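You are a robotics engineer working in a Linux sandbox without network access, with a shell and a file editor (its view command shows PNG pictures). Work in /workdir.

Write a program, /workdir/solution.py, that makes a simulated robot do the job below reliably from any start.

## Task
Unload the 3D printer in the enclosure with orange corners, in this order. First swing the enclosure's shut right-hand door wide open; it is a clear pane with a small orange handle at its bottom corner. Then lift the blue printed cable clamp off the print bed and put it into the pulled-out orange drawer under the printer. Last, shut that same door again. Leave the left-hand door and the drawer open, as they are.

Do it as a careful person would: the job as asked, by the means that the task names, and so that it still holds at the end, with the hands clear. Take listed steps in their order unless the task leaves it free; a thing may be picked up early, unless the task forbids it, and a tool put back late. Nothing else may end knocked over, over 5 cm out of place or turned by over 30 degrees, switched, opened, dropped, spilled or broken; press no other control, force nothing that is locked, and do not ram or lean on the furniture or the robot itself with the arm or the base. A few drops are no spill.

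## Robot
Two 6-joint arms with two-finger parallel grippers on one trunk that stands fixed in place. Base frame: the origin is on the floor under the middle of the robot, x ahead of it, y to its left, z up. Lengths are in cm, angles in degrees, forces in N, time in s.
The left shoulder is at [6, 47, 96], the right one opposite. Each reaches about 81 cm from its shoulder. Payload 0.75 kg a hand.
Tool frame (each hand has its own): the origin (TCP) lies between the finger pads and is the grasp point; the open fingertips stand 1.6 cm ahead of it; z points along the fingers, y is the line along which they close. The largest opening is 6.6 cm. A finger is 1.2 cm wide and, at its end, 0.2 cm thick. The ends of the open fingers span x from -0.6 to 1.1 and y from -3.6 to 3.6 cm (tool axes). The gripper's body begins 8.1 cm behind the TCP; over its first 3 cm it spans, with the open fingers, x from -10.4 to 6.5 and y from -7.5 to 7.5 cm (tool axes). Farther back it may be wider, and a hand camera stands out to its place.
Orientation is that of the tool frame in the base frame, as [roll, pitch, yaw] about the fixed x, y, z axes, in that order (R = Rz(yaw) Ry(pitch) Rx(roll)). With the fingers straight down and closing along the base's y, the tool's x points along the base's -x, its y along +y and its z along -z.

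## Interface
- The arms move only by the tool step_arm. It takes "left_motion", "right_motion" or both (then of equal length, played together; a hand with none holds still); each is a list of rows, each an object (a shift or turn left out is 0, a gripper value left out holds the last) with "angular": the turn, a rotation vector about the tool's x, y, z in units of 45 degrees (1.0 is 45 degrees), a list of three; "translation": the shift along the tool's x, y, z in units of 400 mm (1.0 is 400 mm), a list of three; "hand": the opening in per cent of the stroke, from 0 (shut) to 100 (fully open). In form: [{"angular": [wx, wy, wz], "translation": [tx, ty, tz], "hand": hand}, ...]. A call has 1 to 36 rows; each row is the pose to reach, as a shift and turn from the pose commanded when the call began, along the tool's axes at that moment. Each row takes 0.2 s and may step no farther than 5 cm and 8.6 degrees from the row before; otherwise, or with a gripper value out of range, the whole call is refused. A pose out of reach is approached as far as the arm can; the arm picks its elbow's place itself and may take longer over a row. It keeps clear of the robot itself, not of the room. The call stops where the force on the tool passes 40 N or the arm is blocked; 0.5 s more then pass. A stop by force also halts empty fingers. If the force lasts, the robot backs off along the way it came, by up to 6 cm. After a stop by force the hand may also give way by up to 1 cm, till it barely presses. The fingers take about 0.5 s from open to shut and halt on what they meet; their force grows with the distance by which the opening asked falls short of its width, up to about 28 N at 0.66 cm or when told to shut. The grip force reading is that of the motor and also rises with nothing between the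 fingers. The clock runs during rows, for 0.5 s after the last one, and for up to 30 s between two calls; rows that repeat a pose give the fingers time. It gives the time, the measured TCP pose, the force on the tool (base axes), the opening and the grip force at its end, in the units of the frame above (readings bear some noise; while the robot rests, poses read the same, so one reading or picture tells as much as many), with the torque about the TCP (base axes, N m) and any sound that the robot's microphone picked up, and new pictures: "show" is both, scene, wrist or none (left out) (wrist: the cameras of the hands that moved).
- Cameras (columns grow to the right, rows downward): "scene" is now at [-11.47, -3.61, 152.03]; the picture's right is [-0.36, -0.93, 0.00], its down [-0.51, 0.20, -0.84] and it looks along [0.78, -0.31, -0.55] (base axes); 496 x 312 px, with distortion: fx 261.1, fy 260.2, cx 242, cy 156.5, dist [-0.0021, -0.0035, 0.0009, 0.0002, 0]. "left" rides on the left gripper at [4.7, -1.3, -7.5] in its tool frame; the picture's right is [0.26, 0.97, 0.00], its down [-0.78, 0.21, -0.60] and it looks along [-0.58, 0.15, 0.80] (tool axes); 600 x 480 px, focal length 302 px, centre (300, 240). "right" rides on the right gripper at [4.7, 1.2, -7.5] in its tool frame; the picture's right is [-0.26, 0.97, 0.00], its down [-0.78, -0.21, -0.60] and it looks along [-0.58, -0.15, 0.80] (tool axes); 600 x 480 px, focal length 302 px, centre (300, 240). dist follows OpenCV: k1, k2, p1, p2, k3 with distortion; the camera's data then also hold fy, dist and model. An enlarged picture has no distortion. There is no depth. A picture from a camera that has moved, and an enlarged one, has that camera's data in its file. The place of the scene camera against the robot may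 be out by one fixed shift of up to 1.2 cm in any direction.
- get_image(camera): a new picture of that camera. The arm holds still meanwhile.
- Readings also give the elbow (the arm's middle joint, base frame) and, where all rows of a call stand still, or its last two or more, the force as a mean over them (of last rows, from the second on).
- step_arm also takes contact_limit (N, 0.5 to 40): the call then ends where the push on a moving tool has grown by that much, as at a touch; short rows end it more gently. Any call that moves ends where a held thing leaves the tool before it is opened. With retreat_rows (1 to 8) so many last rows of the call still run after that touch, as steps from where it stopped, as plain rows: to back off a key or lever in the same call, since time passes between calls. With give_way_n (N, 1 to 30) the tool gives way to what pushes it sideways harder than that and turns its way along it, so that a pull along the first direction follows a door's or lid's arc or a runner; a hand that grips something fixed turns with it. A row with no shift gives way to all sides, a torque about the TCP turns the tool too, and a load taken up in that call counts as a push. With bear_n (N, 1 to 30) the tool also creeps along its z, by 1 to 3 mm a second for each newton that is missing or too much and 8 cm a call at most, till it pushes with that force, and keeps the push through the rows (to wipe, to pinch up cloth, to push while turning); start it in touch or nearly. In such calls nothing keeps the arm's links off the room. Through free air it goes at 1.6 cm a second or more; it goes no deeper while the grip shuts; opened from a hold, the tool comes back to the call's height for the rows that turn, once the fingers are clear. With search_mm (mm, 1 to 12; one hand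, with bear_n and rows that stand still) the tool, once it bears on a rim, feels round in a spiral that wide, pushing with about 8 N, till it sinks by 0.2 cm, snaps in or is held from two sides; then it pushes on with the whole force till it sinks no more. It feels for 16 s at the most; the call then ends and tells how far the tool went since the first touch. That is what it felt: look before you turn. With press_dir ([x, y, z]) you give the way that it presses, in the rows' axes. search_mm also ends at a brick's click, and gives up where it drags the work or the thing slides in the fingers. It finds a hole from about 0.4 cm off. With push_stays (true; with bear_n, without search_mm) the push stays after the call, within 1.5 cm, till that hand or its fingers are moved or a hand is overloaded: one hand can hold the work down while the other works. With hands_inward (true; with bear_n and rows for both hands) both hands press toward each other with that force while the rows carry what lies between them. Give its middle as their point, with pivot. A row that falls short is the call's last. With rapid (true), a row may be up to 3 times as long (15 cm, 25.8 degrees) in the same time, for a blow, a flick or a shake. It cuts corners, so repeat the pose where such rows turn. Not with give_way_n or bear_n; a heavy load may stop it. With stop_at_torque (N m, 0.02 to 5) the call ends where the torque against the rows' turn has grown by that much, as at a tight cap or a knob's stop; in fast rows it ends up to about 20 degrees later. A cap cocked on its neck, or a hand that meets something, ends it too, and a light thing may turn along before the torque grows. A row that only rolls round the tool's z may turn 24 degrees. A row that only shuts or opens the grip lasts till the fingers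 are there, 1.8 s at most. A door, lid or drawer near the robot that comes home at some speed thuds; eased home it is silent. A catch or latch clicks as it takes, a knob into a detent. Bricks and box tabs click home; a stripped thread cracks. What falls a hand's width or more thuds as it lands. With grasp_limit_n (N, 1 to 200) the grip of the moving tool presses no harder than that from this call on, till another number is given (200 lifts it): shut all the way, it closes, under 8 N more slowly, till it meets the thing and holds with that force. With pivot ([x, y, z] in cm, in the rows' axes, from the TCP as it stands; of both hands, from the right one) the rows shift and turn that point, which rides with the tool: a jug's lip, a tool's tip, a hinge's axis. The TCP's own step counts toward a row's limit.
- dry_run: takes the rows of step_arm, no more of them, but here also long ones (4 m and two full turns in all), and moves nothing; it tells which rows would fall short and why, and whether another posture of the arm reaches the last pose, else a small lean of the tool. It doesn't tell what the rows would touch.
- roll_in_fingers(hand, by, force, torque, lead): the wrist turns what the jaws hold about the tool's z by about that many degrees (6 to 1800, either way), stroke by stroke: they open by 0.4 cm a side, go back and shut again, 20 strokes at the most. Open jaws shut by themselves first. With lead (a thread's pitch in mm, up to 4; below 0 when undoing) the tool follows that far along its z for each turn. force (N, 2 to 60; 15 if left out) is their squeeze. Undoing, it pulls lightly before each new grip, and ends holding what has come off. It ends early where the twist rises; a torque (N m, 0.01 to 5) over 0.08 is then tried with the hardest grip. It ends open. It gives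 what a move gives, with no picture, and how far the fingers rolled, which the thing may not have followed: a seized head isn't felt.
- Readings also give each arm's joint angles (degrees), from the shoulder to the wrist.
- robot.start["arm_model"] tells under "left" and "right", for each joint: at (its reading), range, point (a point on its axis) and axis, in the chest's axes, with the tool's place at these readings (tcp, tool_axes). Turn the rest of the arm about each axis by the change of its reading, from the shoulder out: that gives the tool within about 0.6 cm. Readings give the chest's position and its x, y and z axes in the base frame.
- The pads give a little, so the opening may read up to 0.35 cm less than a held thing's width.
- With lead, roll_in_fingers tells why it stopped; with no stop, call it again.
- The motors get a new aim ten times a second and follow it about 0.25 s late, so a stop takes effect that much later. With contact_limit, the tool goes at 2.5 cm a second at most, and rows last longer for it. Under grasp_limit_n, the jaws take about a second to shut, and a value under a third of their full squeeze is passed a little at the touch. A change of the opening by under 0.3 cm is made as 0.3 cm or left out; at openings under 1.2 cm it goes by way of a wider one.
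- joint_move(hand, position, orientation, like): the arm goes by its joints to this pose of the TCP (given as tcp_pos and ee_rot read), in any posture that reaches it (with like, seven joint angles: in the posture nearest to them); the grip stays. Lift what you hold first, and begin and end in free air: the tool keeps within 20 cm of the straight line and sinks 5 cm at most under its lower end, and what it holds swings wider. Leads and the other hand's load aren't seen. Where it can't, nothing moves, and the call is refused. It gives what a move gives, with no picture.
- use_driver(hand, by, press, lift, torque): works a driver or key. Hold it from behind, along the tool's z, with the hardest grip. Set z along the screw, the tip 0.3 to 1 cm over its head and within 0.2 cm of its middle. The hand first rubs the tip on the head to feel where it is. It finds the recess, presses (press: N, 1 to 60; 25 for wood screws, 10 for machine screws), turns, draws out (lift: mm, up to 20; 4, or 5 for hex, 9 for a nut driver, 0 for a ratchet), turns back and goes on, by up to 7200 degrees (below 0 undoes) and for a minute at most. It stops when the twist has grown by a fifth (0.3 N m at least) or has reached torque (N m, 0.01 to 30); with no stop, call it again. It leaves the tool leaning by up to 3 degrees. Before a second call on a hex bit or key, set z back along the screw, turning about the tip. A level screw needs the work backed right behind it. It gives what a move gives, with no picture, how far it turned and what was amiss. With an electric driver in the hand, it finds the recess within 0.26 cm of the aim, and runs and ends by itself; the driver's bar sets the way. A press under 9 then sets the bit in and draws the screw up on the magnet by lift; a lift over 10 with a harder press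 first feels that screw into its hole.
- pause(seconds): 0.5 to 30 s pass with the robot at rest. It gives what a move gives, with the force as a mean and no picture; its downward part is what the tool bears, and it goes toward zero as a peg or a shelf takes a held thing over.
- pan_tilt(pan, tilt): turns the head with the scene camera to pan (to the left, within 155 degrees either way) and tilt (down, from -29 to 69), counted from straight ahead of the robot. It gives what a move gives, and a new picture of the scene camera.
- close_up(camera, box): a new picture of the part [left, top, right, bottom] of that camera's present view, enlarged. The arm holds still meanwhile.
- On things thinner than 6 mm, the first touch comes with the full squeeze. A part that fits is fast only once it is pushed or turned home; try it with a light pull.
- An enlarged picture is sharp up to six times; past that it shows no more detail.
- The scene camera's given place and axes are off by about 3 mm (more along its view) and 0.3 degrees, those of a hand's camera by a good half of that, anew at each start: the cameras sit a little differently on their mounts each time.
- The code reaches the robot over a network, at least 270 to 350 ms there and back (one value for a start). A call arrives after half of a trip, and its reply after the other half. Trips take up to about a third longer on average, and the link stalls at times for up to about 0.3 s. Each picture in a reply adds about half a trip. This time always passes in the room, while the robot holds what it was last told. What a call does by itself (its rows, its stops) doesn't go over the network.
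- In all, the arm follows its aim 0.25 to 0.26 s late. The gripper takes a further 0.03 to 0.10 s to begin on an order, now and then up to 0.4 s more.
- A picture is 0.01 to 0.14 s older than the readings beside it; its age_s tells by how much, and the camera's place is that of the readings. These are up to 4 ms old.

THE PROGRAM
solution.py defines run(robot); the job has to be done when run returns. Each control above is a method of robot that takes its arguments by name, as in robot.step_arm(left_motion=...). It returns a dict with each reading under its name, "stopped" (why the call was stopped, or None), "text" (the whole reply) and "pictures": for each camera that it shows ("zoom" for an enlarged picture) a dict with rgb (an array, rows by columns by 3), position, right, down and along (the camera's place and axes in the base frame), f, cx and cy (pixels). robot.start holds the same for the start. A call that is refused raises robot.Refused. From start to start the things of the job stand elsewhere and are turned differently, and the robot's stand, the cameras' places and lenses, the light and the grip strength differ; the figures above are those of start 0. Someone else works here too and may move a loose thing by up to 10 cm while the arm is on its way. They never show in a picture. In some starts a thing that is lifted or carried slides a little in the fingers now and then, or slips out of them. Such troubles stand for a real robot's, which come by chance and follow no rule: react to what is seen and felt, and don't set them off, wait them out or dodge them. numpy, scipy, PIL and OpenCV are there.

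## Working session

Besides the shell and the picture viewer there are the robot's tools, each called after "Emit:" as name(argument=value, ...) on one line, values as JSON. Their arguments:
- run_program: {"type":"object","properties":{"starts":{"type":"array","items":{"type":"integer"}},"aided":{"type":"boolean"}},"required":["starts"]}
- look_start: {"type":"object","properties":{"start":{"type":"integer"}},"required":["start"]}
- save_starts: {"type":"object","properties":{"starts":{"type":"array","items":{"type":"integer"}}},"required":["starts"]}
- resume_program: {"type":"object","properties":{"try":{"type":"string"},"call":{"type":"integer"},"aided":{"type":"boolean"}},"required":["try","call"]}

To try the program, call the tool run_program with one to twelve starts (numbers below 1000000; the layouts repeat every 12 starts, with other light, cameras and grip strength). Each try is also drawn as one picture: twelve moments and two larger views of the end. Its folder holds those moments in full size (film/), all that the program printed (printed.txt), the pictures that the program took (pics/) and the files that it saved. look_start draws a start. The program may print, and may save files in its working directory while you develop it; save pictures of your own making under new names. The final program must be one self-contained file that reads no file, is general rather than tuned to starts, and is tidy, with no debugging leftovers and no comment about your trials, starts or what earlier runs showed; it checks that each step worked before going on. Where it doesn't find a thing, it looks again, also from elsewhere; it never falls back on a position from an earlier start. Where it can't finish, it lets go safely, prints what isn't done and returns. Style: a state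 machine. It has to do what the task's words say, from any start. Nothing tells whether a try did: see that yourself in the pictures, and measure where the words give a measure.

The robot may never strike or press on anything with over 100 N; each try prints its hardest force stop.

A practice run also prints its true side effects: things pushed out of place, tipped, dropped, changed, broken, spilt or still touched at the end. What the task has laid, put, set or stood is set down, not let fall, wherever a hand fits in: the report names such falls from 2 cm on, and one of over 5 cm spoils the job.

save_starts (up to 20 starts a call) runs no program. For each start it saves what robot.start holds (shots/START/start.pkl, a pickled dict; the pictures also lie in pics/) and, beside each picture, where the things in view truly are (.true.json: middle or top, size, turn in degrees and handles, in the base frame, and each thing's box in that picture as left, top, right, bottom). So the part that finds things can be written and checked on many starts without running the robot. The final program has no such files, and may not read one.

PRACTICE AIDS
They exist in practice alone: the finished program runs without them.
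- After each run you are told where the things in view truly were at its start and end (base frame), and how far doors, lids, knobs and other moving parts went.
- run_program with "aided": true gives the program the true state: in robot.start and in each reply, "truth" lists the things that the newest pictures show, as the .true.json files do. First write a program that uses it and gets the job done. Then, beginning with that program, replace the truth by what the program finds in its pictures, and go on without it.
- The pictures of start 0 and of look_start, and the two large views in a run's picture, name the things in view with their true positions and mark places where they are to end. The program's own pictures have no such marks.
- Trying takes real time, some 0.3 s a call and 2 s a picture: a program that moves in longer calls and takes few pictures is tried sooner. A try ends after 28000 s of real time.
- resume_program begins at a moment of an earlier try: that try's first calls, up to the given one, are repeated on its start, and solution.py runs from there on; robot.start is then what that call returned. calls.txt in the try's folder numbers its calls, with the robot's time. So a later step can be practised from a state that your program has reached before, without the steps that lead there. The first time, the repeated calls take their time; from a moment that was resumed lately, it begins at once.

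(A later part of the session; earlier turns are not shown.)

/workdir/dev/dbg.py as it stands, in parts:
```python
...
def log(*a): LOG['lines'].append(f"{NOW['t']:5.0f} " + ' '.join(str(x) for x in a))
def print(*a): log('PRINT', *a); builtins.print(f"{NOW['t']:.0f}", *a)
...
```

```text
truly, at the end (base frame, cm): orange enclosure right door middle [49.4, -3.9, 114.6], turned to -0.0 degrees (shut 0.0, open 130.0); blue cable clamp middle [43.3, 0.5, 84.0], turned -26.0 degrees; orange tool drawer middle [45.3, -2.4, 84.0], slid to 12.99 (shut 0.0, open 16.0); orange enclosure left door middle [39.1, 32.4, 114.6], turned to 105.0 degrees (shut 0.0, open 130.0); black enclosure left door middle [44.3, -46.1, 123.0], turned to 99.0 degrees (shut 0.0, open 130.0); black enclosure power button middle [53.6, -45.0, 102.6], slid to -0.0 (shut 0.0, open 0.3); orange enclosure power button middle [49.0, 32.7, 97.9], slid to -0.0 (shut 0.0, open 0.3); black enclosure printer dial middle [56.9, -64.8, 101.4], turned to -50.0 degrees (shut -50.0, open 50.0); pink nozzle label middle [56.4, -42.4, 136.6], turned -90.0 degrees
truly, parts that move: orange enclosure right door turns from 0 (shut) to 130 (open) degrees: 0 at the start, 0 to 127.5 on the way, -0 at the end; orange tool drawer slides from 0 (shut) to 160 (open) mm: 130 at the start, 129.9 to 130 on the way, 129.9 at the end; orange enclosure left door turns from 0 (shut) to 130 (open) degrees: 105 at the start, 105 to 105 on the way, 105 at the end; orange enclosure power button slides from 0 (shut) to 3 (open) mm: -0 at the start, -0 to -0 on the way, -0 at the end; black enclosure left door turns from 0 (shut) to 130 (open) degrees: 99 at the start, 99 to 99 on the way, 99 at the end; orange enclosure printer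 dial turns from -50 (shut) to 50 (open) degrees: -50 at the start, -50 to -50 on the way, -50 at the end; black enclosure power button slides from 0 (shut) to 3 (open) mm: -0 at the start, -0 to -0 on the way, -0 at the end; black enclosure printer dial turns from -50 (shut) to 50 (open) degrees: -50 at the start, -50 to -50 on the way, -50 at the end
220 Done: the clamp is in the drawer and the door is shut.

start 211: the program ran to its end; ended at 260 s after 85 calls; force stops 0; side effects: clamp was dropped, not set down; blue cable clamp was let fall 19 cm into its place; picture: runs/030_start211/film.png
truly, at the start (base frame, cm): orange enclosure right door middle [49.4, 1.1, 114.6], turned to 0.0 degrees (shut 0.0, open 130.0); blue cable clamp middle [60.2, 11.7, 100.5], turned 26.0 degrees; orange tool drawer middle [45.3, 2.6, 84.0], slid to 13.0 (shut 0.0, open 16.0); orange enclosure left door middle [39.1, 37.4, 114.6], turned to 105.0 degrees (shut 0.0, open 130.0); orange enclosure printer dial middle [52.7, 18.4, 96.9], turned to -50.0 degrees (shut -50.0, open 50.0); orange enclosure printer stop key middle [52.1, 6.2, 95.8], slid to -0.0 (shut 0.0, open 0.2); orange enclosure printer start key middle [53.6, 6.2, 97.4], slid to -0.0 (shut 0.0, open 0.2); black enclosure left door middle [44.3, -41.1, 123.0], turned to 99.0 degrees (shut 0.0, open 130.0); hex key middle [41.0, 2.8, 83.3], turned -86.0 degrees; orange enclosure power button middle [49.0, 37.7, 97.9], slid to -0.0 (shut 0.0, open 0.3); stubby screwdriver middle [47.5, 2.8, 84.7], turned -95.0 degrees; black enclosure power button middle [53.6, -40.0, 102.6], slid to -0.0 (shut 0.0, open 0.3); textured steel sheet middle [65.2, 9.9, 99.5], turned -90.0 degrees; orange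 enclosure print bed middle [66.0, 9.9, 98.9], slid to -15.0 (shut -15.0, open 5.0); pink nozzle label middle [56.4, -37.4, 136.6], turned -90.0 degrees
truly, at the end (base frame, cm): orange enclosure right door middle [49.4, 1.1, 114.6], turned to -0.0 degrees (shut 0.0, open 130.0); blue cable clamp middle [42.6, 7.7, 84.3], turned 54.0 degrees; orange tool drawer middle [45.3, 2.6, 84.0], slid to 13.01 (shut 0.0, open 16.0); orange enclosure left door middle [39.1, 37.4, 114.6], turned to 105.0 degrees (shut 0.0, open 130.0); black enclosure left door middle [44.3, -41.1, 123.0], turned to 99.0 degrees (shut 0.0, open 130.0); orange enclosure power button middle [49.0, 37.7, 97.9], slid to -0.0 (shut 0.0, open 0.3); black enclosure power button middle [53.6, -40.0, 102.6], slid to -0.0 (shut 0.0, open 0.3); black enclosure printer dial middle [56.8, -59.8, 101.4], turned to -50.0 degrees (shut -50.0, open 50.0); pink nozzle label middle [56.4, -37.4, 136.6], turned -90.0 degrees
truly, parts that move: orange enclosure right door turns from 0 (shut) to 130 (open) degrees: 0 at the start, 0 to 126.6 on the way, -0 at the end; orange tool drawer slides from 0 (shut) to 160 (open) mm: 130 at the start, 130 to 130.1 on the way, 130.1 at the end; orange enclosure left door turns from 0 (shut) to 130 (open) degrees: 105 at the start, 105 to 105 on the way, 105 at the end; orange enclosure printer dial turns from -50 (shut) to 50 (open) degrees: -50 at the start, -50 to -50 on the way, -50 at the end; orange enclosure printer stop key slides from 0 (shut) to 2 (open) mm: -0 at the start, -0 to -0 on the way, -0 at the end; orange enclosure printer start key slides from 0 (shut) to 2 (open) mm: -0 at the start, -0 to -0 on the way, -0 at the end; black enclosure left door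 turns from 0 (shut) to 130 (open) degrees: 99 at the start, 99 to 99 on the way, 99 at the end; orange enclosure power button slides from 0 (shut) to 3 (open) mm: -0 at the start, -0 to -0 on the way, -0 at the end
154 Setback in STOW_CLAMP: the left arm stopped in row 10 (left hand): the held thing left the tool; the commanded pose is now the measured one
259 Done: the clamp is in the drawer and the door is shut.

start 212: the program ran to its end; ended at 255 s after 84 calls; force stops 0; side effects: none; picture: runs/030_start212/film.png
truly, at the start (base frame, cm): orange enclosure right door middle [44.4, -13.9, 114.6], turned to 0.0 degrees (shut 0.0, open 130.0); blue cable clamp middle [58.7, -0.5, 100.5], turned 58.0 degrees; orange tool drawer middle [40.3, -12.4, 84.0], slid to 13.0 (shut 0.0, open 16.0); orange enclosure left door middle [34.1, 22.4, 114.6], turned to 105.0 degrees (shut 0.0, open 130.0); black enclosure left door middle [39.3, -56.1, 123.0], turned to 99.0 degrees (shut 0.0, open 130.0); orange enclosure power button middle [44.0, 22.7, 97.9], slid to -0.0 (shut 0.0, open 0.3); black enclosure power button middle [48.6, -55.0, 102.6], slid to -0.0 (shut 0.0, open 0.3); pink nozzle label middle [51.4, -52.4, 136.6], turned -90.0 degrees; hex key middle [36.0, -12.2, 83.3], turned -86.0 degrees; stubby screwdriver middle [42.5, -12.2, 84.7], turned -95.0 degrees; orange enclosure printer dial middle [47.7, 3.4, 96.9], turned to -50.0 degrees (shut -50.0, open 50.0); textured steel sheet middle [60.2, -5.1, 99.5], turned -90.0 degrees; orange enclosure print bed middle [61.0, -5.1, 98.9], slid to -15.0 (shut -15.0, open 5.0); filament feed tube middle [70.3, -20.2, 129.8]
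truly, at the end (base frame, cm): orange enclosure right door middle [44.4, -13.9, 114.6], turned to -0.0 degrees (shut 0.0, open 130.0); blue cable clamp middle [38.6, -13.6, 84.3], turned 18.0 degrees; orange tool drawer middle [40.3, -12.4, 84.0], slid to 13.0 (shut 0.0, open 16.0); black enclosure left door middle [39.3, -56.1, 123.0], turned to 99.0 degrees (shut 0.0, open 130.0); orange enclosure left door middle [34.1, 22.4, 114.6], turned to 105.0 degrees (shut 0.0, open 130.0); black enclosure power button middle [48.6, -55.0, 102.6], slid to -0.0 (shut 0.0, open 0.3); orange enclosure power button middle [44.0, 22.7, 97.9], slid to -0.0 (shut 0.0, open 0.3); print spatula middle [52.3, -51.1, 85.2], turned -90.0 degrees; yellow pliers middle [60.0, -51.4, 92.1], turned -90.0 degrees
truly, parts that move: orange enclosure right door turns from 0 (shut) to 130 (open) degrees: 0 at the start, 0 to 130 on the way, -0 at the end; orange tool drawer slides from 0 (shut) to 160 (open) mm: 130 at the start, 130 to 130 on the way, 130 at the end; orange enclosure left door turns from 0 (shut) to 130 (open) degrees: 105 at the start, 105 to 105 on the way, 105 at the end; black enclosure left door turns from 0 (shut) to 130 (open) degrees: 99 at the start, 99 to 99 on the way, 99 at the end; orange enclosure power button slides from 0 (shut) to 3 (open) mm: -0 at the start, -0 to -0 on the way, -0 at the end; black enclosure power button slides from 0 (shut) to 3 (open) mm: -0 at the start, -0 to -0 on the way, -0 at the end; orange enclosure printer dial turns from -50 (shut) to 50 (open) degrees: -50 at the start, -50 to -50 on the way, -50 at the end; orange enclosure print bed slides from -150 (shut) to 50 (open) mm: -150 at the start, -150 to -150 on the way, -150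 at the end
254 Done: the clamp is in the drawer and the door is shut.

start 214: the program ran to its end; ended at 233 s after 86 calls; force stops 0; side effects: none; picture: runs/030_start214/film.png
truly, at the start (base frame, cm): orange enclosure right door middle [44.4, 16.1, 114.6], turned to 0.0 degrees (shut 0.0, open 130.0); blue cable clamp middle [55.4, 23.9, 100.5], turned 64.0 degrees; orange tool drawer middle [40.3, 17.6, 84.0], slid to 13.0 (shut 0.0, open 16.0); orange enclosure left door middle [34.1, 52.4, 114.6], turned to 105.0 degrees (shut 0.0, open 130.0); black enclosure left door middle [39.3, -26.1, 123.0], turned to 99.0 degrees (shut 0.0, open 130.0); orange enclosure power button middle [44.0, 52.7, 97.9], slid to -0.0 (shut 0.0, open 0.3); black enclosure right door middle [49.0, -62.0, 123.0], turned to 0.0 degrees (shut 0.0, open 130.0); orange enclosure printer dial middle [47.7, 33.4, 96.9], turned to -50.0 degrees (shut -50.0, open 50.0); black enclosure printer dial middle [51.9, -44.8, 101.4], turned to -50.0 degrees (shut -50.0, open 50.0); black enclosure printer stop key middle [51.3, -57.0, 100.3], slid to -0.0 (shut 0.0, open 0.2); black enclosure printer start key middle [52.8, -57.0, 101.9], slid to -0.0 (shut 0.0, open 0.2); black enclosure power button middle [48.6, -25.0, 102.6], slid to -0.0 (shut 0.0, open 0.3); orange enclosure printer stop key middle [47.1, 21.2, 95.8], slid to -0.0 (shut 0.0, open 0.2); textured steel sheet middle [60.2, 24.9, 99.5], turned -90.0 degrees; orange enclosure print bed middle [61.0, 24.9, 98.9], slid to -15.0 (shut -15.0, open 5.0); orange nozzle drawer middle [53.3, 35.5, 84.0], slid to 0.0 (shut 0.0, open 16.0)
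truly, at the end (base frame, cm): orange enclosure right door middle [44.4, 16.1, 114.6], turned to -0.0 degrees (shut 0.0, open 130.0); blue cable clamp middle [38.4, 17.4, 84.0], turned 26.0 degrees; orange tool drawer middle [40.3, 17.6, 84.0], slid to 13.0 (shut 0.0, open 16.0); orange enclosure left door middle [34.1, 52.4, 114.6], turned to 105.0 degrees (shut 0.0, open 130.0); orange enclosure power button middle [44.0, 52.7, 97.9], slid to -0.0 (shut 0.0, open 0.3); black enclosure left door middle [39.3, -26.1, 123.0], turned to 99.0 degrees (shut 0.0, open 130.0); black enclosure printer dial middle [51.9, -44.8, 101.4], turned to -50.0 degrees (shut -50.0, open 50.0); orange enclosure printer dial middle [47.7, 33.4, 96.9], turned to -50.0 degrees (shut -50.0, open 50.0); black enclosure right door middle [49.0, -62.0, 123.0], turned to 0.0 degrees (shut 0.0, open 130.0); black enclosure printer stop key middle [51.3, -57.0, 100.3], slid to -0.0 (shut 0.0, open 0.2); black enclosure printer start key middle [52.8, -57.0, 101.9], slid to -0.0 (shut 0.0, open 0.2); black enclosure power button middle [48.6, -25.0, 102.6], slid to -0.0 (shut 0.0, open 0.3); hex key middle [36.0, 17.8, 83.3], turned -86.0 degrees; stubby screwdriver middle [42.5, 17.8, 84.7], turned -95.0 degrees; orange nozzle drawer middle [53.3, 35.5, 84.0], slid to 0.0 (shut 0.0, open 16.0)
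truly, parts that move: orange enclosure right door turns from 0 (shut) to 130 (open) degrees: 0 at the start, 0 to 130 on the way, -0 at the end; orange tool drawer slides from 0 (shut) to 160 (open) mm: 130 at the start, 130 to 130 on the way, 130 at the end; orange enclosure left door turns from 0 (shut) to 130 (open) degrees: 105 at the start, 105 to 105 on the way, 105 at the end; black enclosure left door turns from 0 (shut) to 130 (open) degrees: 99 at the start, 99 to 99 on the way, 99 at the end; orange enclosure power button slides from 0 (shut) to 3 (open) mm: -0 at the start, -0 to -0 on the way, -0 at the end; black enclosure right door turns from 0 (shut) to 130 (open) degrees: 0 at the start, 0 to 0 on the way, 0 at the end; orange enclosure printer dial turns from -50 (shut) to 50 (open) degrees: -50 at the start, -50 to -50 on the way, -50 at the end; black enclosure printer dial turns from -50 (shut) to 50 (open) degrees: -50 at the start, -50 to -50 on the way, -50 at the end
232 Done: the clamp is in the drawer and the door is shut.

start 215: the program ran to its end; ended at 296 s after 97 calls; force stops 0; side effects: none; picture: runs/030_start215/film.png
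truly, at the start (base frame, cm): orange enclosure right door middle [44.4, -13.9, 114.6], turned to 0.0 degrees (shut 0.0, open 130.0); blue cable clamp middle [58.7, -2.8, 100.5], turned -90.0 degrees; orange tool drawer middle [40.3, -12.4, 84.0], slid to 13.0 (shut 0.0, open 16.0); orange enclosure left door middle [34.1, 22.4, 114.6], turned to 105.0 degrees (shut 0.0, open 130.0); orange enclosure power button middle [44.0, 22.7, 97.9], slid to -0.0 (shut 0.0, open 0.3); hex key middle [36.0, -12.2, 83.3], turned -86.0 degrees; black enclosure left door middle [39.3, -56.1, 123.0], turned to 99.0 degrees (shut 0.0, open 130.0); stubby screwdriver middle [42.5, -12.2, 84.7], turned -95.0 degrees; orange enclosure printer dial middle [47.7, 3.4, 96.9], turned to -50.0 degrees (shut -50.0, open 50.0); black enclosure power button middle [48.6, -55.0, 102.6], slid to -0.0 (shut 0.0, open 0.3); textured steel sheet middle [60.2, -5.1, 99.5], turned -90.0 degrees; orange enclosure print bed middle [61.0, -5.1, 98.9], slid to -15.0 (shut -15.0, open 5.0); pink nozzle label middle [51.4, -52.4, 136.6], turned -90.0 degrees
truly, at the end (base frame, cm): orange enclosure right door middle [44.4, -13.9, 114.6], turned to -0.0 degrees (shut 0.0, open 130.0); blue cable clamp middle [37.9, -11.2, 84.0], turned -163.0 degrees; orange tool drawer middle [40.2, -12.4, 84.0], slid to 13.08 (shut 0.0, open 16.0); black enclosure left door middle [39.3, -56.1, 123.0], turned to 99.0 degrees (shut 0.0, open 130.0); orange enclosure left door middle [34.1, 22.4, 114.6], turned to 105.0 degrees (shut 0.0, open 130.0); black enclosure power button middle [48.6, -55.0, 102.6], slid to -0.0 (shut 0.0, open 0.3); orange enclosure power button middle [44.0, 22.7, 97.9], slid to -0.0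 (shut 0.0, open 0.3); pink nozzle label middle [51.4, -52.4, 136.6], turned -90.0 degrees; black enclosure printer dial middle [51.8, -74.8, 101.4], turned to -50.0 degrees (shut -50.0, open 50.0); print spatula middle [52.3, -51.1, 85.2], turned -90.0 degrees
truly, parts that move: orange enclosure right door turns from 0 (shut) to 130 (open) degrees: 0 at the start, 0 to 130 on the way, -0 at the end; orange tool drawer slides from 0 (shut) to 160 (open) mm: 130 at the start, 130 to 130.8 on the way, 130.8 at the end; orange enclosure left door turns from 0 (shut) to 130 (open) degrees: 105 at the start, 105 to 105 on the way, 105 at the end; orange enclosure power button slides from 0 (shut) to 3 (open) mm: -0 at the start, -0 to -0 on the way, -0 at the end; black enclosure left door turns from 0 (shut) to 130 (open) degrees: 99 at the start, 99 to 99 on the way, 99 at the end; orange enclosure printer dial turns from -50 (shut) to 50 (open) degrees: -50 at the start, -50 to -50 on the way, -50 at the end; black enclosure power button slides from 0 (shut) to 3 (open) mm: -0 at the start, -0 to -0 on the way, -0 at the end; orange enclosure print bed slides from -150 (shut) to 50 (open) mm: -150 at the start, -150 to -150 on the way, -150 at the end
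137 Setback in PICK_CLAMP: the clamp is no longer where it was
295 Done: the clamp is in the drawer and the door is shut.

start 216: the program ran to its end; ended at 293 s after 112 calls; force stops 0; side effects: none; picture: runs/030_start216/film.png
truly, at the start (base frame, cm): orange enclosure right door middle [54.4, -8.9, 114.6], turned to 0.0 degrees (shut 0.0, open 130.0); blue cable clamp middle [63.0, 4.1, 100.5], turned -105.0 degrees; orange tool drawer middle [50.3, -7.4, 84.0], slid to 13.0 (shut 0.0, open 16.0); orange enclosure left door middle [44.1, 27.4, 114.6], turned to 105.0 degrees (shut 0.0, open 130.0); orange enclosure power button middle [54.0, 27.7, 97.9], slid to -0.0 (shut 0.0, open 0.3); black enclosure left door middle [49.3, -51.1, 123.0], turned to 99.0 degrees (shut 0.0, open 130.0); orange enclosure printer stop key middle [57.1, -3.8, 95.8], slid to -0.0 (shut 0.0, open 0.2); orange enclosure printer start key middle [58.6, -3.8, 97.4], slid to -0.0 (shut 0.0, open 0.2); hex key middle [46.0, -7.2, 83.3], turned -86.0 degrees; stubby screwdriver middle [52.5, -7.2, 84.7], turned -95.0 degrees; black enclosure power button middle [58.6, -50.0, 102.6], slid to -0.0 (shut 0.0, open 0.3); orange enclosure printer dial middle [57.7, 8.4, 96.9], turned to -50.0 degrees (shut -50.0, open 50.0)
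truly, at the end (base frame, cm): orange enclosure right door middle [54.4, -8.9, 114.6], turned to -0.0 degrees (shut 0.0, open 130.0); blue cable clamp middle [48.4, -8.0, 84.0], turned -154.0 degrees; orange tool drawer middle [50.1, -7.4, 84.0], slid to 13.18 (shut 0.0, open 16.0); black enclosure left door middle [49.3, -51.1, 123.0], turned to 99.0 degrees (shut 0.0, open 130.0); orange enclosure left door middle [44.1, 27.4, 114.6], turned to 105.0 degrees (shut 0.0, open 130.0); black enclosure power button middle [58.6, -50.0, 102.6], slid to -0.0 (shut 0.0, open 0.3); orange enclosure power button middle [54.0, 27.7, 97.9], slid to -0.0 (shut 0.0, open 0.3)
truly, parts that move: orange enclosure right door turns from 0 (shut) to 130 (open) degrees: 0 at the start, 0 to 129.2 on the way, -0 at the end; orange tool drawer slides from 0 (shut) to 160 (open) mm: 130 at the start, 130 to 131.8 on the way, 131.8 at the end; orange enclosure left door turns from 0 (shut) to 130 (open) degrees: 105 at the start, 105 to 105 on the way, 105 at the end; orange enclosure power button slides from 0 (shut) to 3 (open) mm: -0 at the start, -0 to -0 on the way, -0 at the end; black enclosure left door turns from 0 (shut) to 130 (open) degrees: 99 at the start, 99 to 99 on the way, 99 at the end; orange enclosure printer stop key slides from 0 (shut) to 2 (open) mm: -0 at the start, -0 to -0 on the way, -0 at the end; orange enclosure printer start key slides from 0 (shut) to 2 (open) mm: -0 at the start, -0 to -0 on the way, -0 at the end; black enclosure power button slides from 0 (shut) to 3 (open) mm: -0 at the start, -0 to -0 on the way, -0 at the end
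124 Setback in PICK_CLAMP: the clamp is no longer where it was
154 Setback in PICK_CLAMP: the clamp is no longer where it was
293 Done: the clamp is in the drawer and the door is shut.
```

```bash
cd /workdir; sed -n '/PICK_CLAMP/,/SWING_BACK/p' runs/030_start211/log.txt | grep -v " fit \| calib" | cut -c1-190; echo; sed -n '/PICK_CLAMP/,/STOW/p' runs/030_start216/log.txt | grep -v " calib\| route\|setting\| door " | cut -c1-170|head -30;  sed -n '/PICK_CLAMP/,/STOW/p' runs/030_start216/log.txt | grep  " clamp \[.*->" | cut -c1-170; grep -h -B3 "slipped\|left the tool" runs/01[789]*/log.txt | cut -c1-170
```

```text
  116 == PICK_CLAMP  TRUE clamp [10.8 21.3  7.5] yaw 116 tilt 0 door 126.6
  116   grasp left score 0.4 gap 1.8 skew 44 dip 50
  116   grasp right score -inf gap -inf skew -48 dip 20
  116   place [ -6.4   12.75  -9.9  -72.  ] score 3.5 gap 1.3 dip 56 tilt 6 cpu 2.3
  116   route 13 len 175 gap 2.4 cpu 3.0
  136   l p=[-7.89 19.95 10.16] miss=[ 0.11 -0.05  0.16] e=93 up=1 trim=[ 0.06 -0.14 -0.18] F=[-8. 13. -2.] w=6.6 
  136   grip 6.6 -> 6.6 
  136   route 2 len 42 gap 2.0 cpu 0.0
  140   l p=[ 8.01 23.42 13.43] miss=[ 0.03 -0.12 -0.17] e=59 up=1 trim=[ 0.04 -0.02 -0.02] F=[-20.  13.  -9.] w=6.6 
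  140   clamp [ 10.85  21.32   6.51 114.88] -> [ 10.99  21.4    6.85 114.5 ] overlap 0.74 -> 0.93  TRUE clamp [10.8 21.3  7.5] yaw 116 tilt 0 door 126.6
  142   l p=[ 8.98 23.25 10.88] miss=[ 0.02 -0.07 -0.37] e=61 up=1 trim=[-0.02  0.01  0.33] F=[ 5. -3.  5.] w=6.6 
  144   l p=[ 8.92 23.48 11.12] miss=[-0.04  0.16 -0.12] e=61 up=0 trim=[ 0.04 -0.15  0.38] F=[ 2. -0. -8.] w=6.6 
  144   clamp [ 10.99  21.4    6.85 114.5 ] -> [ 11.09  21.47   6.81 115.59] overlap 0.89 -> 0.91  TRUE clamp [10.8 21.3  7.5] yaw 116 tilt 0 door 126.6
  146   l p=[ 9.67 23.02  9.12] miss=[-0.04 -0.08  0.13] e=61 up=1 trim=[ 0.04 -0.15  0.38] F=[-5.  4.  3.] w=6.6 T
  148   grip 0 -> 2.75 
  150   l p=[ 8.39 23.83 14.48] miss=[0.19 0.17 0.57] e=57 up=0 trim=[-0.15 -0.19  0.2 ] F=[ 1. -0. -9.] w=2.75 
  150 == STOW_CLAMP  TRUE clamp [10.6 21.6 12.8] yaw 142 tilt 1 door 126.6
  150   route 10 len 40 gap 1.9 cpu 0.2
  154 STOP stopped in row 10 (left hand): the held thing left the tool; the commanded pose is now the measured one
  154   l p=[-4.17  9.95  9.32] miss=[ 2.93 -4.96  9.79] e=66 up=0 trim=[0. 0. 0.] F=[ 5. -5.  3.] w=0.0 
  154 PRINT Setback in STOW_CLAMP: the left arm stopped in row 10 (left hand): the held thing left the tool; the commanded pose is now the measured one
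  154 == RECOVER  TRUE clamp [-6.8 17.3 -8.7] yaw 144 tilt 87 door 126.6
  156   grip 1.5 -> 1.5 
  156   setting 24 125.35
  156   door 126.1  TRUE clamp [-6.8 17.3 -8.7] yaw 144 tilt 87 door 126.6
  156   route 12 len 225 gap 3.2 cpu 1.0
  175   l p=[-29.06  59.27  18.97] miss=[-0.07 -0.03 -0.13] e=115 up=0 trim=[0.06 0.03 0.12] F=[ 3.  2. -7.] w=1.5 
  175   setting 26 125.34
  175   door 126.1  TRUE clamp [-6.8 17.3 -8.7] yaw 144 tilt 87 door 126.6
  175 == FIND_CLAMP  TRUE clamp [-6.8 17.3 -8.7] yaw 144 tilt 87 door 126.6
  175   sightings 28 [array([-5.77, 17.18, -9.9 ])]
  175   clamp [ -5.77  17.18  -9.9  140.  ] -> [ -5.61  17.02  -9.9  140.64] overlap 0.65 -> 0.64  TRUE clamp [-6.8 17.3 -8.7] yaw 144 tilt 87 door 126.6
  175 == SWING_BACK  TRUE clamp [-6.8 17.3 -8.7] yaw 144 tilt 87 door 126.6

  108   grasp left score 1.3 gap 1.8 skew 4 dip 40
  108   grasp right score -0.2 gap 2.2 skew 40 dip 22
  108   place [ -6.44  12.75  -9.9  -72.  ] score 3.2 gap 1.3 dip 56 tilt 16 cpu 0.9
  119   l p=[-7.86 19.7   9.45] miss=[ 0.14 -0.3  -0.55] e=60 up=1 trim=[-0.09  0.13  0.48] F=[-4.  6.  1.] w=6.61 
  119   fit 18 [ 0.06 -0.07 -0.06  0.1  -0.12 -0.03] 12 0.09
  119   fit 19 [1.09 0.68 0.08 3.95 0.65 1.3 ] 121 0.81
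  122   grip 5.3 -> 5.29 
  124   l p=[ 4.09 24.77 13.16] miss=[-0.03 -0.02 -0.07] e=40 up=1 trim=[-0.05  0.15  0.54] F=[-22.  23. -10.] w=5.29 
  124   fit 20 [0. 0. 0. 0. 0. 0.] 0 0.0
  124   fit 21 [0. 0. 0. 0. 0. 0.] 0 0.0
  124   fit 22 [0. 0. 0. 0. 0. 0.] 0 0.0
  124 PRINT Setback in PICK_CLAMP: the clamp is no longer where it was
  127   grip 6.6 -> 6.61 
  127   fit 24 [-0.   -0.   -0.01  0.   -0.    0.5 ] 31 0.57
  138   l p=[-33.82  66.67  19.98] miss=[-0.14  0.04  0.62] e=114 up=0 trim=[ 0.09  0.12 -0.07] F=[ 8. -3.  8.] w=6.61 
  138   fit 26 [-0.   -0.   -0.01  0.   -0.    0.54] 31 0.57
  138   sightings 27 [array([12.08, 19.18,  6.5 ])]
  138   fit 28 [ 0.44 -0.14  0.   -0.    0.    2.24] 69 0.66
  138   grasp left score 0.1 gap 1.0 skew 0 dip 20
  138   grasp right score -0.4 gap 1.8 skew 40 dip 28
  138   place [ -6.44  12.75  -9.9  -72.  ] score 2.4 gap 1.1 dip 52 tilt 32 cpu 0.7
  143   grip 5.0 -> 5.0 
  152   l p=[ 7.75 20.65 11.32] miss=[ 0.18  0.02 -0.87] e=48 up=1 trim=[-0.09  0.1   0.78] F=[-19.  20.  -1.] w=5.0 
  152   fit 30 [0. 0. 0. 0. 0. 0.] 0 0.0
  152   fit 31 [0. 0. 0. 0. 0. 0.] 0 0.0
  152   fit 32 [ 0.13  0.3   0.39 -0.    0.    0.49] 31 0.53
  154   l p=[ 8.87 20.39 10.42] miss=[-0.06 -0.12 -0.04] e=43 up=1 trim=[-0.02  0.19  0.86] F=[-21.  21.  -1.] w=5.0 
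  154   fit 33 [0. 0. 0. 0. 0. 0.] 0 0.0
  154   fit 34 [0. 0. 0. 0. 0. 0.] 0 0.0
  154   fit 35 [ 0.33  0.11 -0.05  0.    0.   -0.38] 28 0.46
  124   clamp [  8.54  23.75   6.5  164.08] -> [  8.54  23.75   6.5  164.08] overlap 0.00 -> 0.00  TRUE clamp [12.5 19.   7.5] yaw -17 tilt 0 door 128.3
  138   clamp [ 12.08  19.18   6.5  160.  ] -> [ 12.52  19.04   6.5  162.24] overlap 0.77 -> 0.88  TRUE clamp [12.5 19.   7.5] yaw -17 tilt 0 door 128.3
  152   clamp [ 12.52  19.04   6.5  162.24] -> [ 12.66  19.35   6.89 162.73] overlap 0.45 -> 0.66  TRUE clamp [12.5 19.   7.5] yaw -17 tilt 0 door 128.3
  154   clamp [ 12.66  19.35   6.89 162.73] -> [ 12.99  19.46   6.84 162.36] overlap 0.40 -> 0.41  TRUE clamp [12.5 19.   7.5] yaw -17 tilt 0 door 128.3
  167   clamp [ 12.07  19.18   6.5  160.  ] -> [ 12.52  19.04   6.5  162.32] overlap 0.77 -> 0.88  TRUE clamp [12.5 19.   7.5] yaw -17 tilt 0 door 128.3
  184   clamp [ 12.52  19.04   6.5  162.32] -> [ 12.5   19.3    7.08 162.66] overlap 0.53 -> 0.73  TRUE clamp [12.5 19.   7.5] yaw -17 tilt 0 door 128.3
  191   clamp [ 12.5   19.3    7.08 162.66] -> [ 12.56  19.35   7.   163.27] overlap 0.65 -> 0.68  TRUE clamp [12.5 19.   7.5] yaw -17 tilt 0 door 128.3
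  123   clamp [  8.56  23.54   7.15 163.34] -> [  8.43  23.6    7.19 163.99] overlap 0.68 -> 0.68  TRUE clamp [ 8.6 23.7  7.5] yaw -15 tilt 0 door 128.9
  125   l p=[ 5.73 24.18  9.13] miss=[-0.11 -0.08 -0.14] e=47 up=1 trim=[-0.2  -0.05  0.48] F=[ 4. -6.  8.] w=5.3 T
  127   grip 0 -> 2.4
  129 STOP stopped in row 6 (left hand): the held thing left the tool; the commanded pose is now the measured one
  129   l p=[ 4.08 24.49 12.23] miss=[ 0.22 -0.19 -1.51] e=46 up=0 trim=[0. 0. 0.] F=[ 3. -2.  2.] w=0.0 
  131   l p=[ 3.82 24.64 13.1 ] miss=[-0.05 -0.04 -0.64] e=48 up=0 trim=[0.04 0.05 0.54] F=[ 23. -24.   5.] w=0.0 
  131 == STOW_CLAMP  TRUE clamp [ 7.6 23.9  7.5] yaw -10 tilt 0 door 128.9
  131 PRINT Setback in STOW_CLAMP: the clamp has slipped out of the fingers
--
  207   r p=[-20.6  -16.01   6.05] miss=[0.32 0.1  0.05] e=159 up=1 trim=[-0.22 -0.07 -0.06] F=[1. 2. 7.] w=6.56 
  210   r p=[-16.18 -12.44   5.97] miss=[-0.01  0.   -0.03] e=149 up=1 trim=[-0.21 -0.07 -0.03] F=[-8. -7.  3.] w=6.56 
  213   grip 2.8 -> 3.1
  215 STOP stopped in row 7 (right hand): the held thing left the tool; the commanded pose is now the measured one
  215   r p=[-18.16  -9.6    6.  ] miss=[ -1.45 -21.3    0.  ] e=143 up=1 trim=[0. 0. 0.] F=[ 1. -0. -1.] w=2.69 T
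  215 PRINT Setback in SWING_BACK: the right arm stopped in row 7 (right hand): the held thing left the tool; the commanded pose is now the measured one
--
  195   r p=[-20.61 -16.55  14.95] miss=[-0.   -0.05 -0.05] e=148 up=0 trim=[ 0.11  0.05 -0.1 ] F=[-2.  8.  6.] w=6.58 
  200   r p=[-15.93 -12.71  15.15] miss=[-0.    0.04  0.15] e=143 up=1 trim=[ 0.11  0.02 -0.25] F=[-7. -8. -4.] w=6.58 
  202   grip 2.8 -> 2.89
  204 STOP stopped in row 6 (right hand): the held thing left the tool; the commanded pose is now the measured one
  204   r p=[-17.29 -10.82  14.76] miss=[ -0.58 -22.52  -0.24] e=141 up=1 trim=[0. 0. 0.] F=[-0.  1.  0.] w=2.78 T
  204 PRINT Setback in SWING_BACK: the right arm stopped in row 6 (right hand): the held thing left the tool; the commanded pose is now the measured one
--
  177   r p=[-20.59 -16.42  15.12] miss=[ 0.09 -0.    0.12] e=148 up=0 trim=[ 0.03 -0.01 -0.1 ] F=[2. 7. 6.] w=6.6 
  182   r p=[-15.95 -12.71  15.07] miss=[ 0.02 -0.02  0.07] e=144 up=1 trim=[ 0.    0.01 -0.16] F=[-7. -7. -7.] w=6.6 
  184   grip 2.8 -> 2.92 
  186 STOP stopped in row 5 (right hand): the held thing left the tool; the commanded pose is now the measured one
--
  169   r p=[-20.78 -15.96   6.04] miss=[ 0.25 -0.    0.04] e=159 up=1 trim=[-0.1  -0.   -0.06] F=[2. 4. 5.] w=6.57 
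  172   r p=[-16.27 -12.18   6.02] miss=[-0.01  0.15  0.02] e=148 up=1 trim=[-0.08 -0.15 -0.07] F=[-9. -7.  3.] w=6.57 
  174   grip 2.8 -> 3.04 
  176 STOP stopped in row 6 (right hand): the held thing left the tool; the commanded pose is now the measured one
--
  120   clamp [ 9.41 15.4   6.8  48.3 ] -> [ 9.47 15.24  6.68 47.97] overlap 0.82 -> 0.89  TRUE clamp [ 9.5 15.   7.5] yaw 47 tilt 0 door 126.1
  123   r p=[ 7.55 13.89  8.75] miss=[-0.04  0.08 -0.11] e=48 up=1 trim=[-0.01  0.04  0.13] F=[0. 1. 7.] w=6.6 T
  125   grip 0 -> 2.4 
  127 STOP stopped in row 5 (right hand): the held thing left the tool; the commanded pose is now the measured one
  127   r p=[ 6.51 13.57 12.23] miss=[ 0.49  0.34 -1.49] e=45 up=0 trim=[0. 0. 0.] F=[7. 6. 5.] w=0.0 
  127 PRINT Setback in PICK_CLAMP: the right arm stopped in row 5 (right hand): the held thing left the tool; the commanded pose is now the measured one
--
  247   r p=[-20.73 -16.59  15.21] miss=[-0.05 -0.18  0.21] e=148 up=0 trim=[ 0.16  0.17 -0.05] F=[-0.  8.  6.] w=6.58 
  252   r p=[-15.82 -12.56  15.06] miss=[0.16 0.12 0.06] e=143 up=1 trim=[ 0.01  0.05 -0.12] F=[-7. -8. -5.] w=6.58 
  254   grip 2.8 -> 2.96 
  256 STOP stopped in row 5 (right hand): the held thing left the tool; the commanded pose is now the measured one
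```

View /workdir/runs/030_start211/film.png

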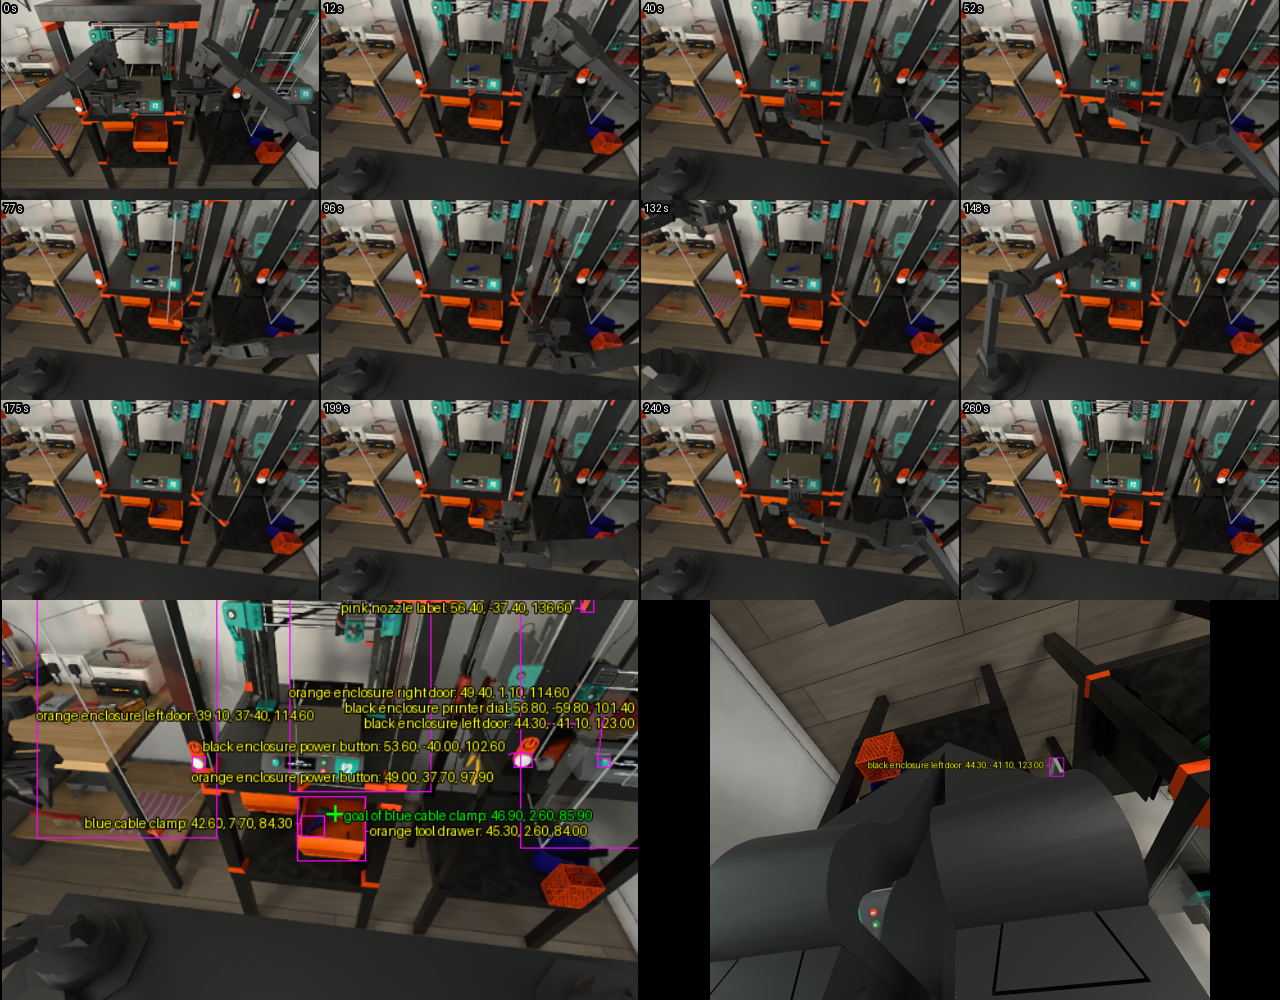

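```bash
cd /workdir/dev; cat > grips.py <<'EOF'
import glob,re,sys,numpy as np
num=lambda s:[float(x) for x in re.findall(r'-?\d+\.?\d*',s)]
rows=[]
for f in sorted(sum((glob.glob(f'../runs/{p}/log.txt') for p in sys.argv[1:]),[])):
    L=open(f).read().split('\n')
    for i,l in enumerate(L):
        if '== STOW_CLAMP' not in l or 'TRUE' not in l: continue
        j=max(k for k in range(i) if '== PICK_CLAMP' in L[k]); seg=L[j:i]
        try:
            g=max((x for x in seg if ' grasp ' in x and 'inf' not in x),key=lambda x:num(x.split('score')[1])[0]); skew,dip=num(g.split('skew')[1])[:2]
            c=[x for x in seg if '  clamp [' in x][-1]; est=num(c.split('->')[1])[:4]; y0=num(c.split('yaw')[1])[0]; y1,t1=num(l.split('yaw')[1])[:2]
            w=[num(x.split('->')[1])[0] for x in seg if 'grip 0 ' in x]; T=[x for x in seg if x.rstrip().endswith(' T')][-1]; m=num(T.split('miss=')[1])[:3]; Fz=num(T.split('F=')[1])[2]
            tilt=num([x for x in seg if ' place ' in x][0].split('tilt')[1])[0]
            P=next((x for x in L[i:i+16] if ' T' in x and 'p=' in x),None); pm=num(P.split('miss=')[1])[2] if P else np.nan
        except Exception as e: continue
        rows.append((abs(skew),f"{f[8:-8]:13s} {g.split()[2][0]} skew {skew:4.0f} dip {dip:3.0f} w {w} yawerr {(y1-y0-skew+90)%180-90:4.0f} tilt {t1:2.0f} zest {est[2]:.2f} zmiss {m[2]:5.2f} Fz {Fz:3.0f} | ptilt {tilt:2.0f} pmiss {pm:.2f}"))
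for r in sorted(rows): print(r[1])
EOF
python grips.py '01[789]*' '02[459]*' '030*'
```

```text
017_start0    l skew    0 dip  44 w [2.39] yawerr   -1 tilt  0 zest 6.56 zmiss -0.31 Fz  -7 | ptilt 12 pmiss 0.77
017_start4    l skew    0 dip  72 w [2.4] yawerr    2 tilt  1 zest 6.59 zmiss  0.11 Fz   8 | ptilt  0 pmiss 0.22
017_start6    r skew    0 dip  36 w [2.4] yawerr    1 tilt  1 zest 6.91 zmiss -0.21 Fz   6 | ptilt 28 pmiss 0.27
018_start1    l skew    0 dip  56 w [2.39] yawerr    0 tilt  1 zest 6.64 zmiss -0.39 Fz   6 | ptilt  0 pmiss 0.01
018_start10   l skew    0 dip  56 w [2.38] yawerr    1 tilt  0 zest 6.81 zmiss -0.12 Fz   7 | ptilt 12 pmiss 0.47
018_start9    l skew    0 dip  56 w [2.41] yawerr   -2 tilt  0 zest 6.61 zmiss -0.13 Fz   7 | ptilt 12 pmiss 0.37
019_start12   l skew    0 dip  32 w [2.39] yawerr    2 tilt  0 zest 6.98 zmiss -0.09 Fz  -2 | ptilt 28 pmiss 0.62
019_start18   r skew    0 dip  32 w [2.38] yawerr    1 tilt  0 zest 6.92 zmiss  0.03 Fz   1 | ptilt 32 pmiss 0.51
025_start36   l skew    0 dip  40 w [1.79] yawerr  -38 tilt 89 zest 7.15 zmiss -0.31 Fz  -2 | ptilt  8 pmiss 1.43
029_start117  l skew    0 dip  50 w [2.41] yawerr    2 tilt  1 zest 6.57 zmiss -0.49 Fz   3 | ptilt 18 pmiss 0.27
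029_start124  l skew    0 dip  56 w [2.41] yawerr    2 tilt  0 zest 6.60 zmiss -0.08 Fz   7 | ptilt 12 pmiss 0.41
029_start189  l skew    0 dip  56 w [2.39] yawerr    1 tilt  0 zest 6.62 zmiss  0.41 Fz   8 | ptilt 12 pmiss 0.39
030_start145  l skew    0 dip  56 w [2.37] yawerr    1 tilt  1 zest 6.56 zmiss  0.03 Fz   8 | ptilt  0 pmiss 0.08
030_start205  l skew    0 dip  46 w [2.42] yawerr   -2 tilt  0 zest 6.83 zmiss -0.33 Fz   7 | ptilt 10 pmiss 0.23
030_start210  r skew    0 dip  34 w [2.38] yawerr    0 tilt 11 zest 6.81 zmiss  0.01 Fz  -3 | ptilt 34 pmiss 0.57
030_start214  l skew    0 dip  56 w [2.38] yawerr    1 tilt  0 zest 6.66 zmiss -0.14 Fz   7 | ptilt 12 pmiss 0.22
030_start216  l skew    0 dip  24 w [2.41] yawerr   -1 tilt  0 zest 7.00 zmiss -0.44 Fz  -1 | ptilt 32 pmiss 0.91
017_start0    l skew    4 dip  36 w [2.4] yawerr    1 tilt  0 zest 7.19 zmiss -0.14 Fz   8 | ptilt 24 pmiss nan
019_start11   r skew    4 dip  40 w [2.41] yawerr   -3 tilt  0 zest 6.89 zmiss  0.08 Fz   7 | ptilt 16 pmiss 0.56
019_start15   r skew   -4 dip  48 w [2.4] yawerr    3 tilt  0 zest 6.78 zmiss  0.01 Fz   7 | ptilt 12 pmiss 0.47
030_start208  l skew    4 dip  70 w [2.4] yawerr    0 tilt  1 zest 6.63 zmiss  0.02 Fz   8 | ptilt  0 pmiss -0.03
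025_start44   r skew   16 dip  44 w [2.42] yawerr   -6 tilt  0 zest 6.61 zmiss -0.09 Fz   6 | ptilt 12 pmiss 0.24
030_start206  l skew   16 dip  20 w [2.4] yawerr   -1 tilt  1 zest 7.14 zmiss -0.16 Fz   1 | ptilt 36 pmiss 0.91
018_start2    l skew   20 dip  20 w [2.42] yawerr   -6 tilt  1 zest 7.13 zmiss -0.03 Fz  -0 | ptilt 36 pmiss 0.67
019_start14   l skew   20 dip  20 w [2.42] yawerr    0 tilt  0 zest 7.02 zmiss  0.02 Fz   1 | ptilt 36 pmiss 0.57
019_start20   r skew   20 dip  44 w [2.41] yawerr   -3 tilt  1 zest 6.57 zmiss  0.63 Fz   3 | ptilt 12 pmiss 0.37
030_start215  r skew   20 dip  38 w [2.38] yawerr   -3 tilt  1 zest 6.83 zmiss -0.08 Fz  -6 | ptilt 18 pmiss 0.23
018_start3    r skew  -24 dip  44 w [2.41] yawerr    0 tilt  0 zest 6.79 zmiss -0.01 Fz   6 | ptilt 28 pmiss 0.63
029_start134  l skew   24 dip  28 w [2.41] yawerr    0 tilt  0 zest 7.08 zmiss  0.03 Fz   6 | ptilt 28 pmiss 0.66
029_start170  l skew   24 dip  28 w [2.38] yawerr   -2 tilt  0 zest 7.35 zmiss -0.29 Fz   4 | ptilt 28 pmiss 0.11
030_start207  r skew  -24 dip  50 w [2.42] yawerr    2 tilt  1 zest 6.83 zmiss -0.16 Fz   6 | ptilt 18 pmiss 0.35
024_start29   l skew   28 dip  30 w [2.39] yawerr   -4 tilt  1 zest 6.46 zmiss -0.01 Fz   6 | ptilt 26 pmiss 0.41
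025_start38   l skew   28 dip  26 w [2.41] yawerr   -4 tilt  1 zest 6.83 zmiss  0.02 Fz   0 | ptilt 26 pmiss 0.69
017_start5    l skew   32 dip  32 w [2.45] yawerr    6 tilt  0 zest 6.43 zmiss -0.05 Fz   6 | ptilt 24 pmiss 0.63
019_start17   l skew   32 dip  32 w [2.39] yawerr   -2 tilt  0 zest 6.50 zmiss -0.08 Fz   7 | ptilt 24 pmiss 0.60
030_start209  l skew   32 dip  34 w [2.4] yawerr    0 tilt  1 zest 6.48 zmiss -0.14 Fz   6 | ptilt 22 pmiss 0.55
017_start7    l skew   44 dip  48 w [2.7] yawerr  -13 tilt  0 zest 6.84 zmiss  0.20 Fz   7 | ptilt 24 pmiss 0.40
029_start103  l skew   44 dip  54 w [2.42] yawerr    5 tilt  0 zest 6.83 zmiss  0.16 Fz   6 | ptilt  2 pmiss 0.08
030_start211  l skew   44 dip  50 w [2.75] yawerr  -18 tilt  1 zest 6.81 zmiss  0.13 Fz   3 | ptilt  6 pmiss nan
017_start8    r skew   48 dip  40 w [2.73] yawerr  -19 tilt  1 zest 6.80 zmiss -0.30 Fz   2 | ptilt 16 pmiss 0.24
019_start19   l skew   48 dip  56 w [2.85] yawerr  -28 tilt  1 zest 6.73 zmiss -0.01 Fz   5 | ptilt  0 pmiss 0.26
024_start32   r skew   48 dip  40 w [2.26] yawerr   -3 tilt  0 zest 6.66 zmiss -0.12 Fz   6 | ptilt 16 pmiss 0.62
029_start176  r skew   48 dip  40 w [2.27] yawerr   -2 tilt  2 zest 6.71 zmiss -0.16 Fz   1 | ptilt 16 pmiss 0.21
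030_start212  r skew   48 dip  40 w [2.76] yawerr  -21 tilt  0 zest 6.69 zmiss  0.13 Fz  -4 | ptilt 16 pmiss 0.28
```

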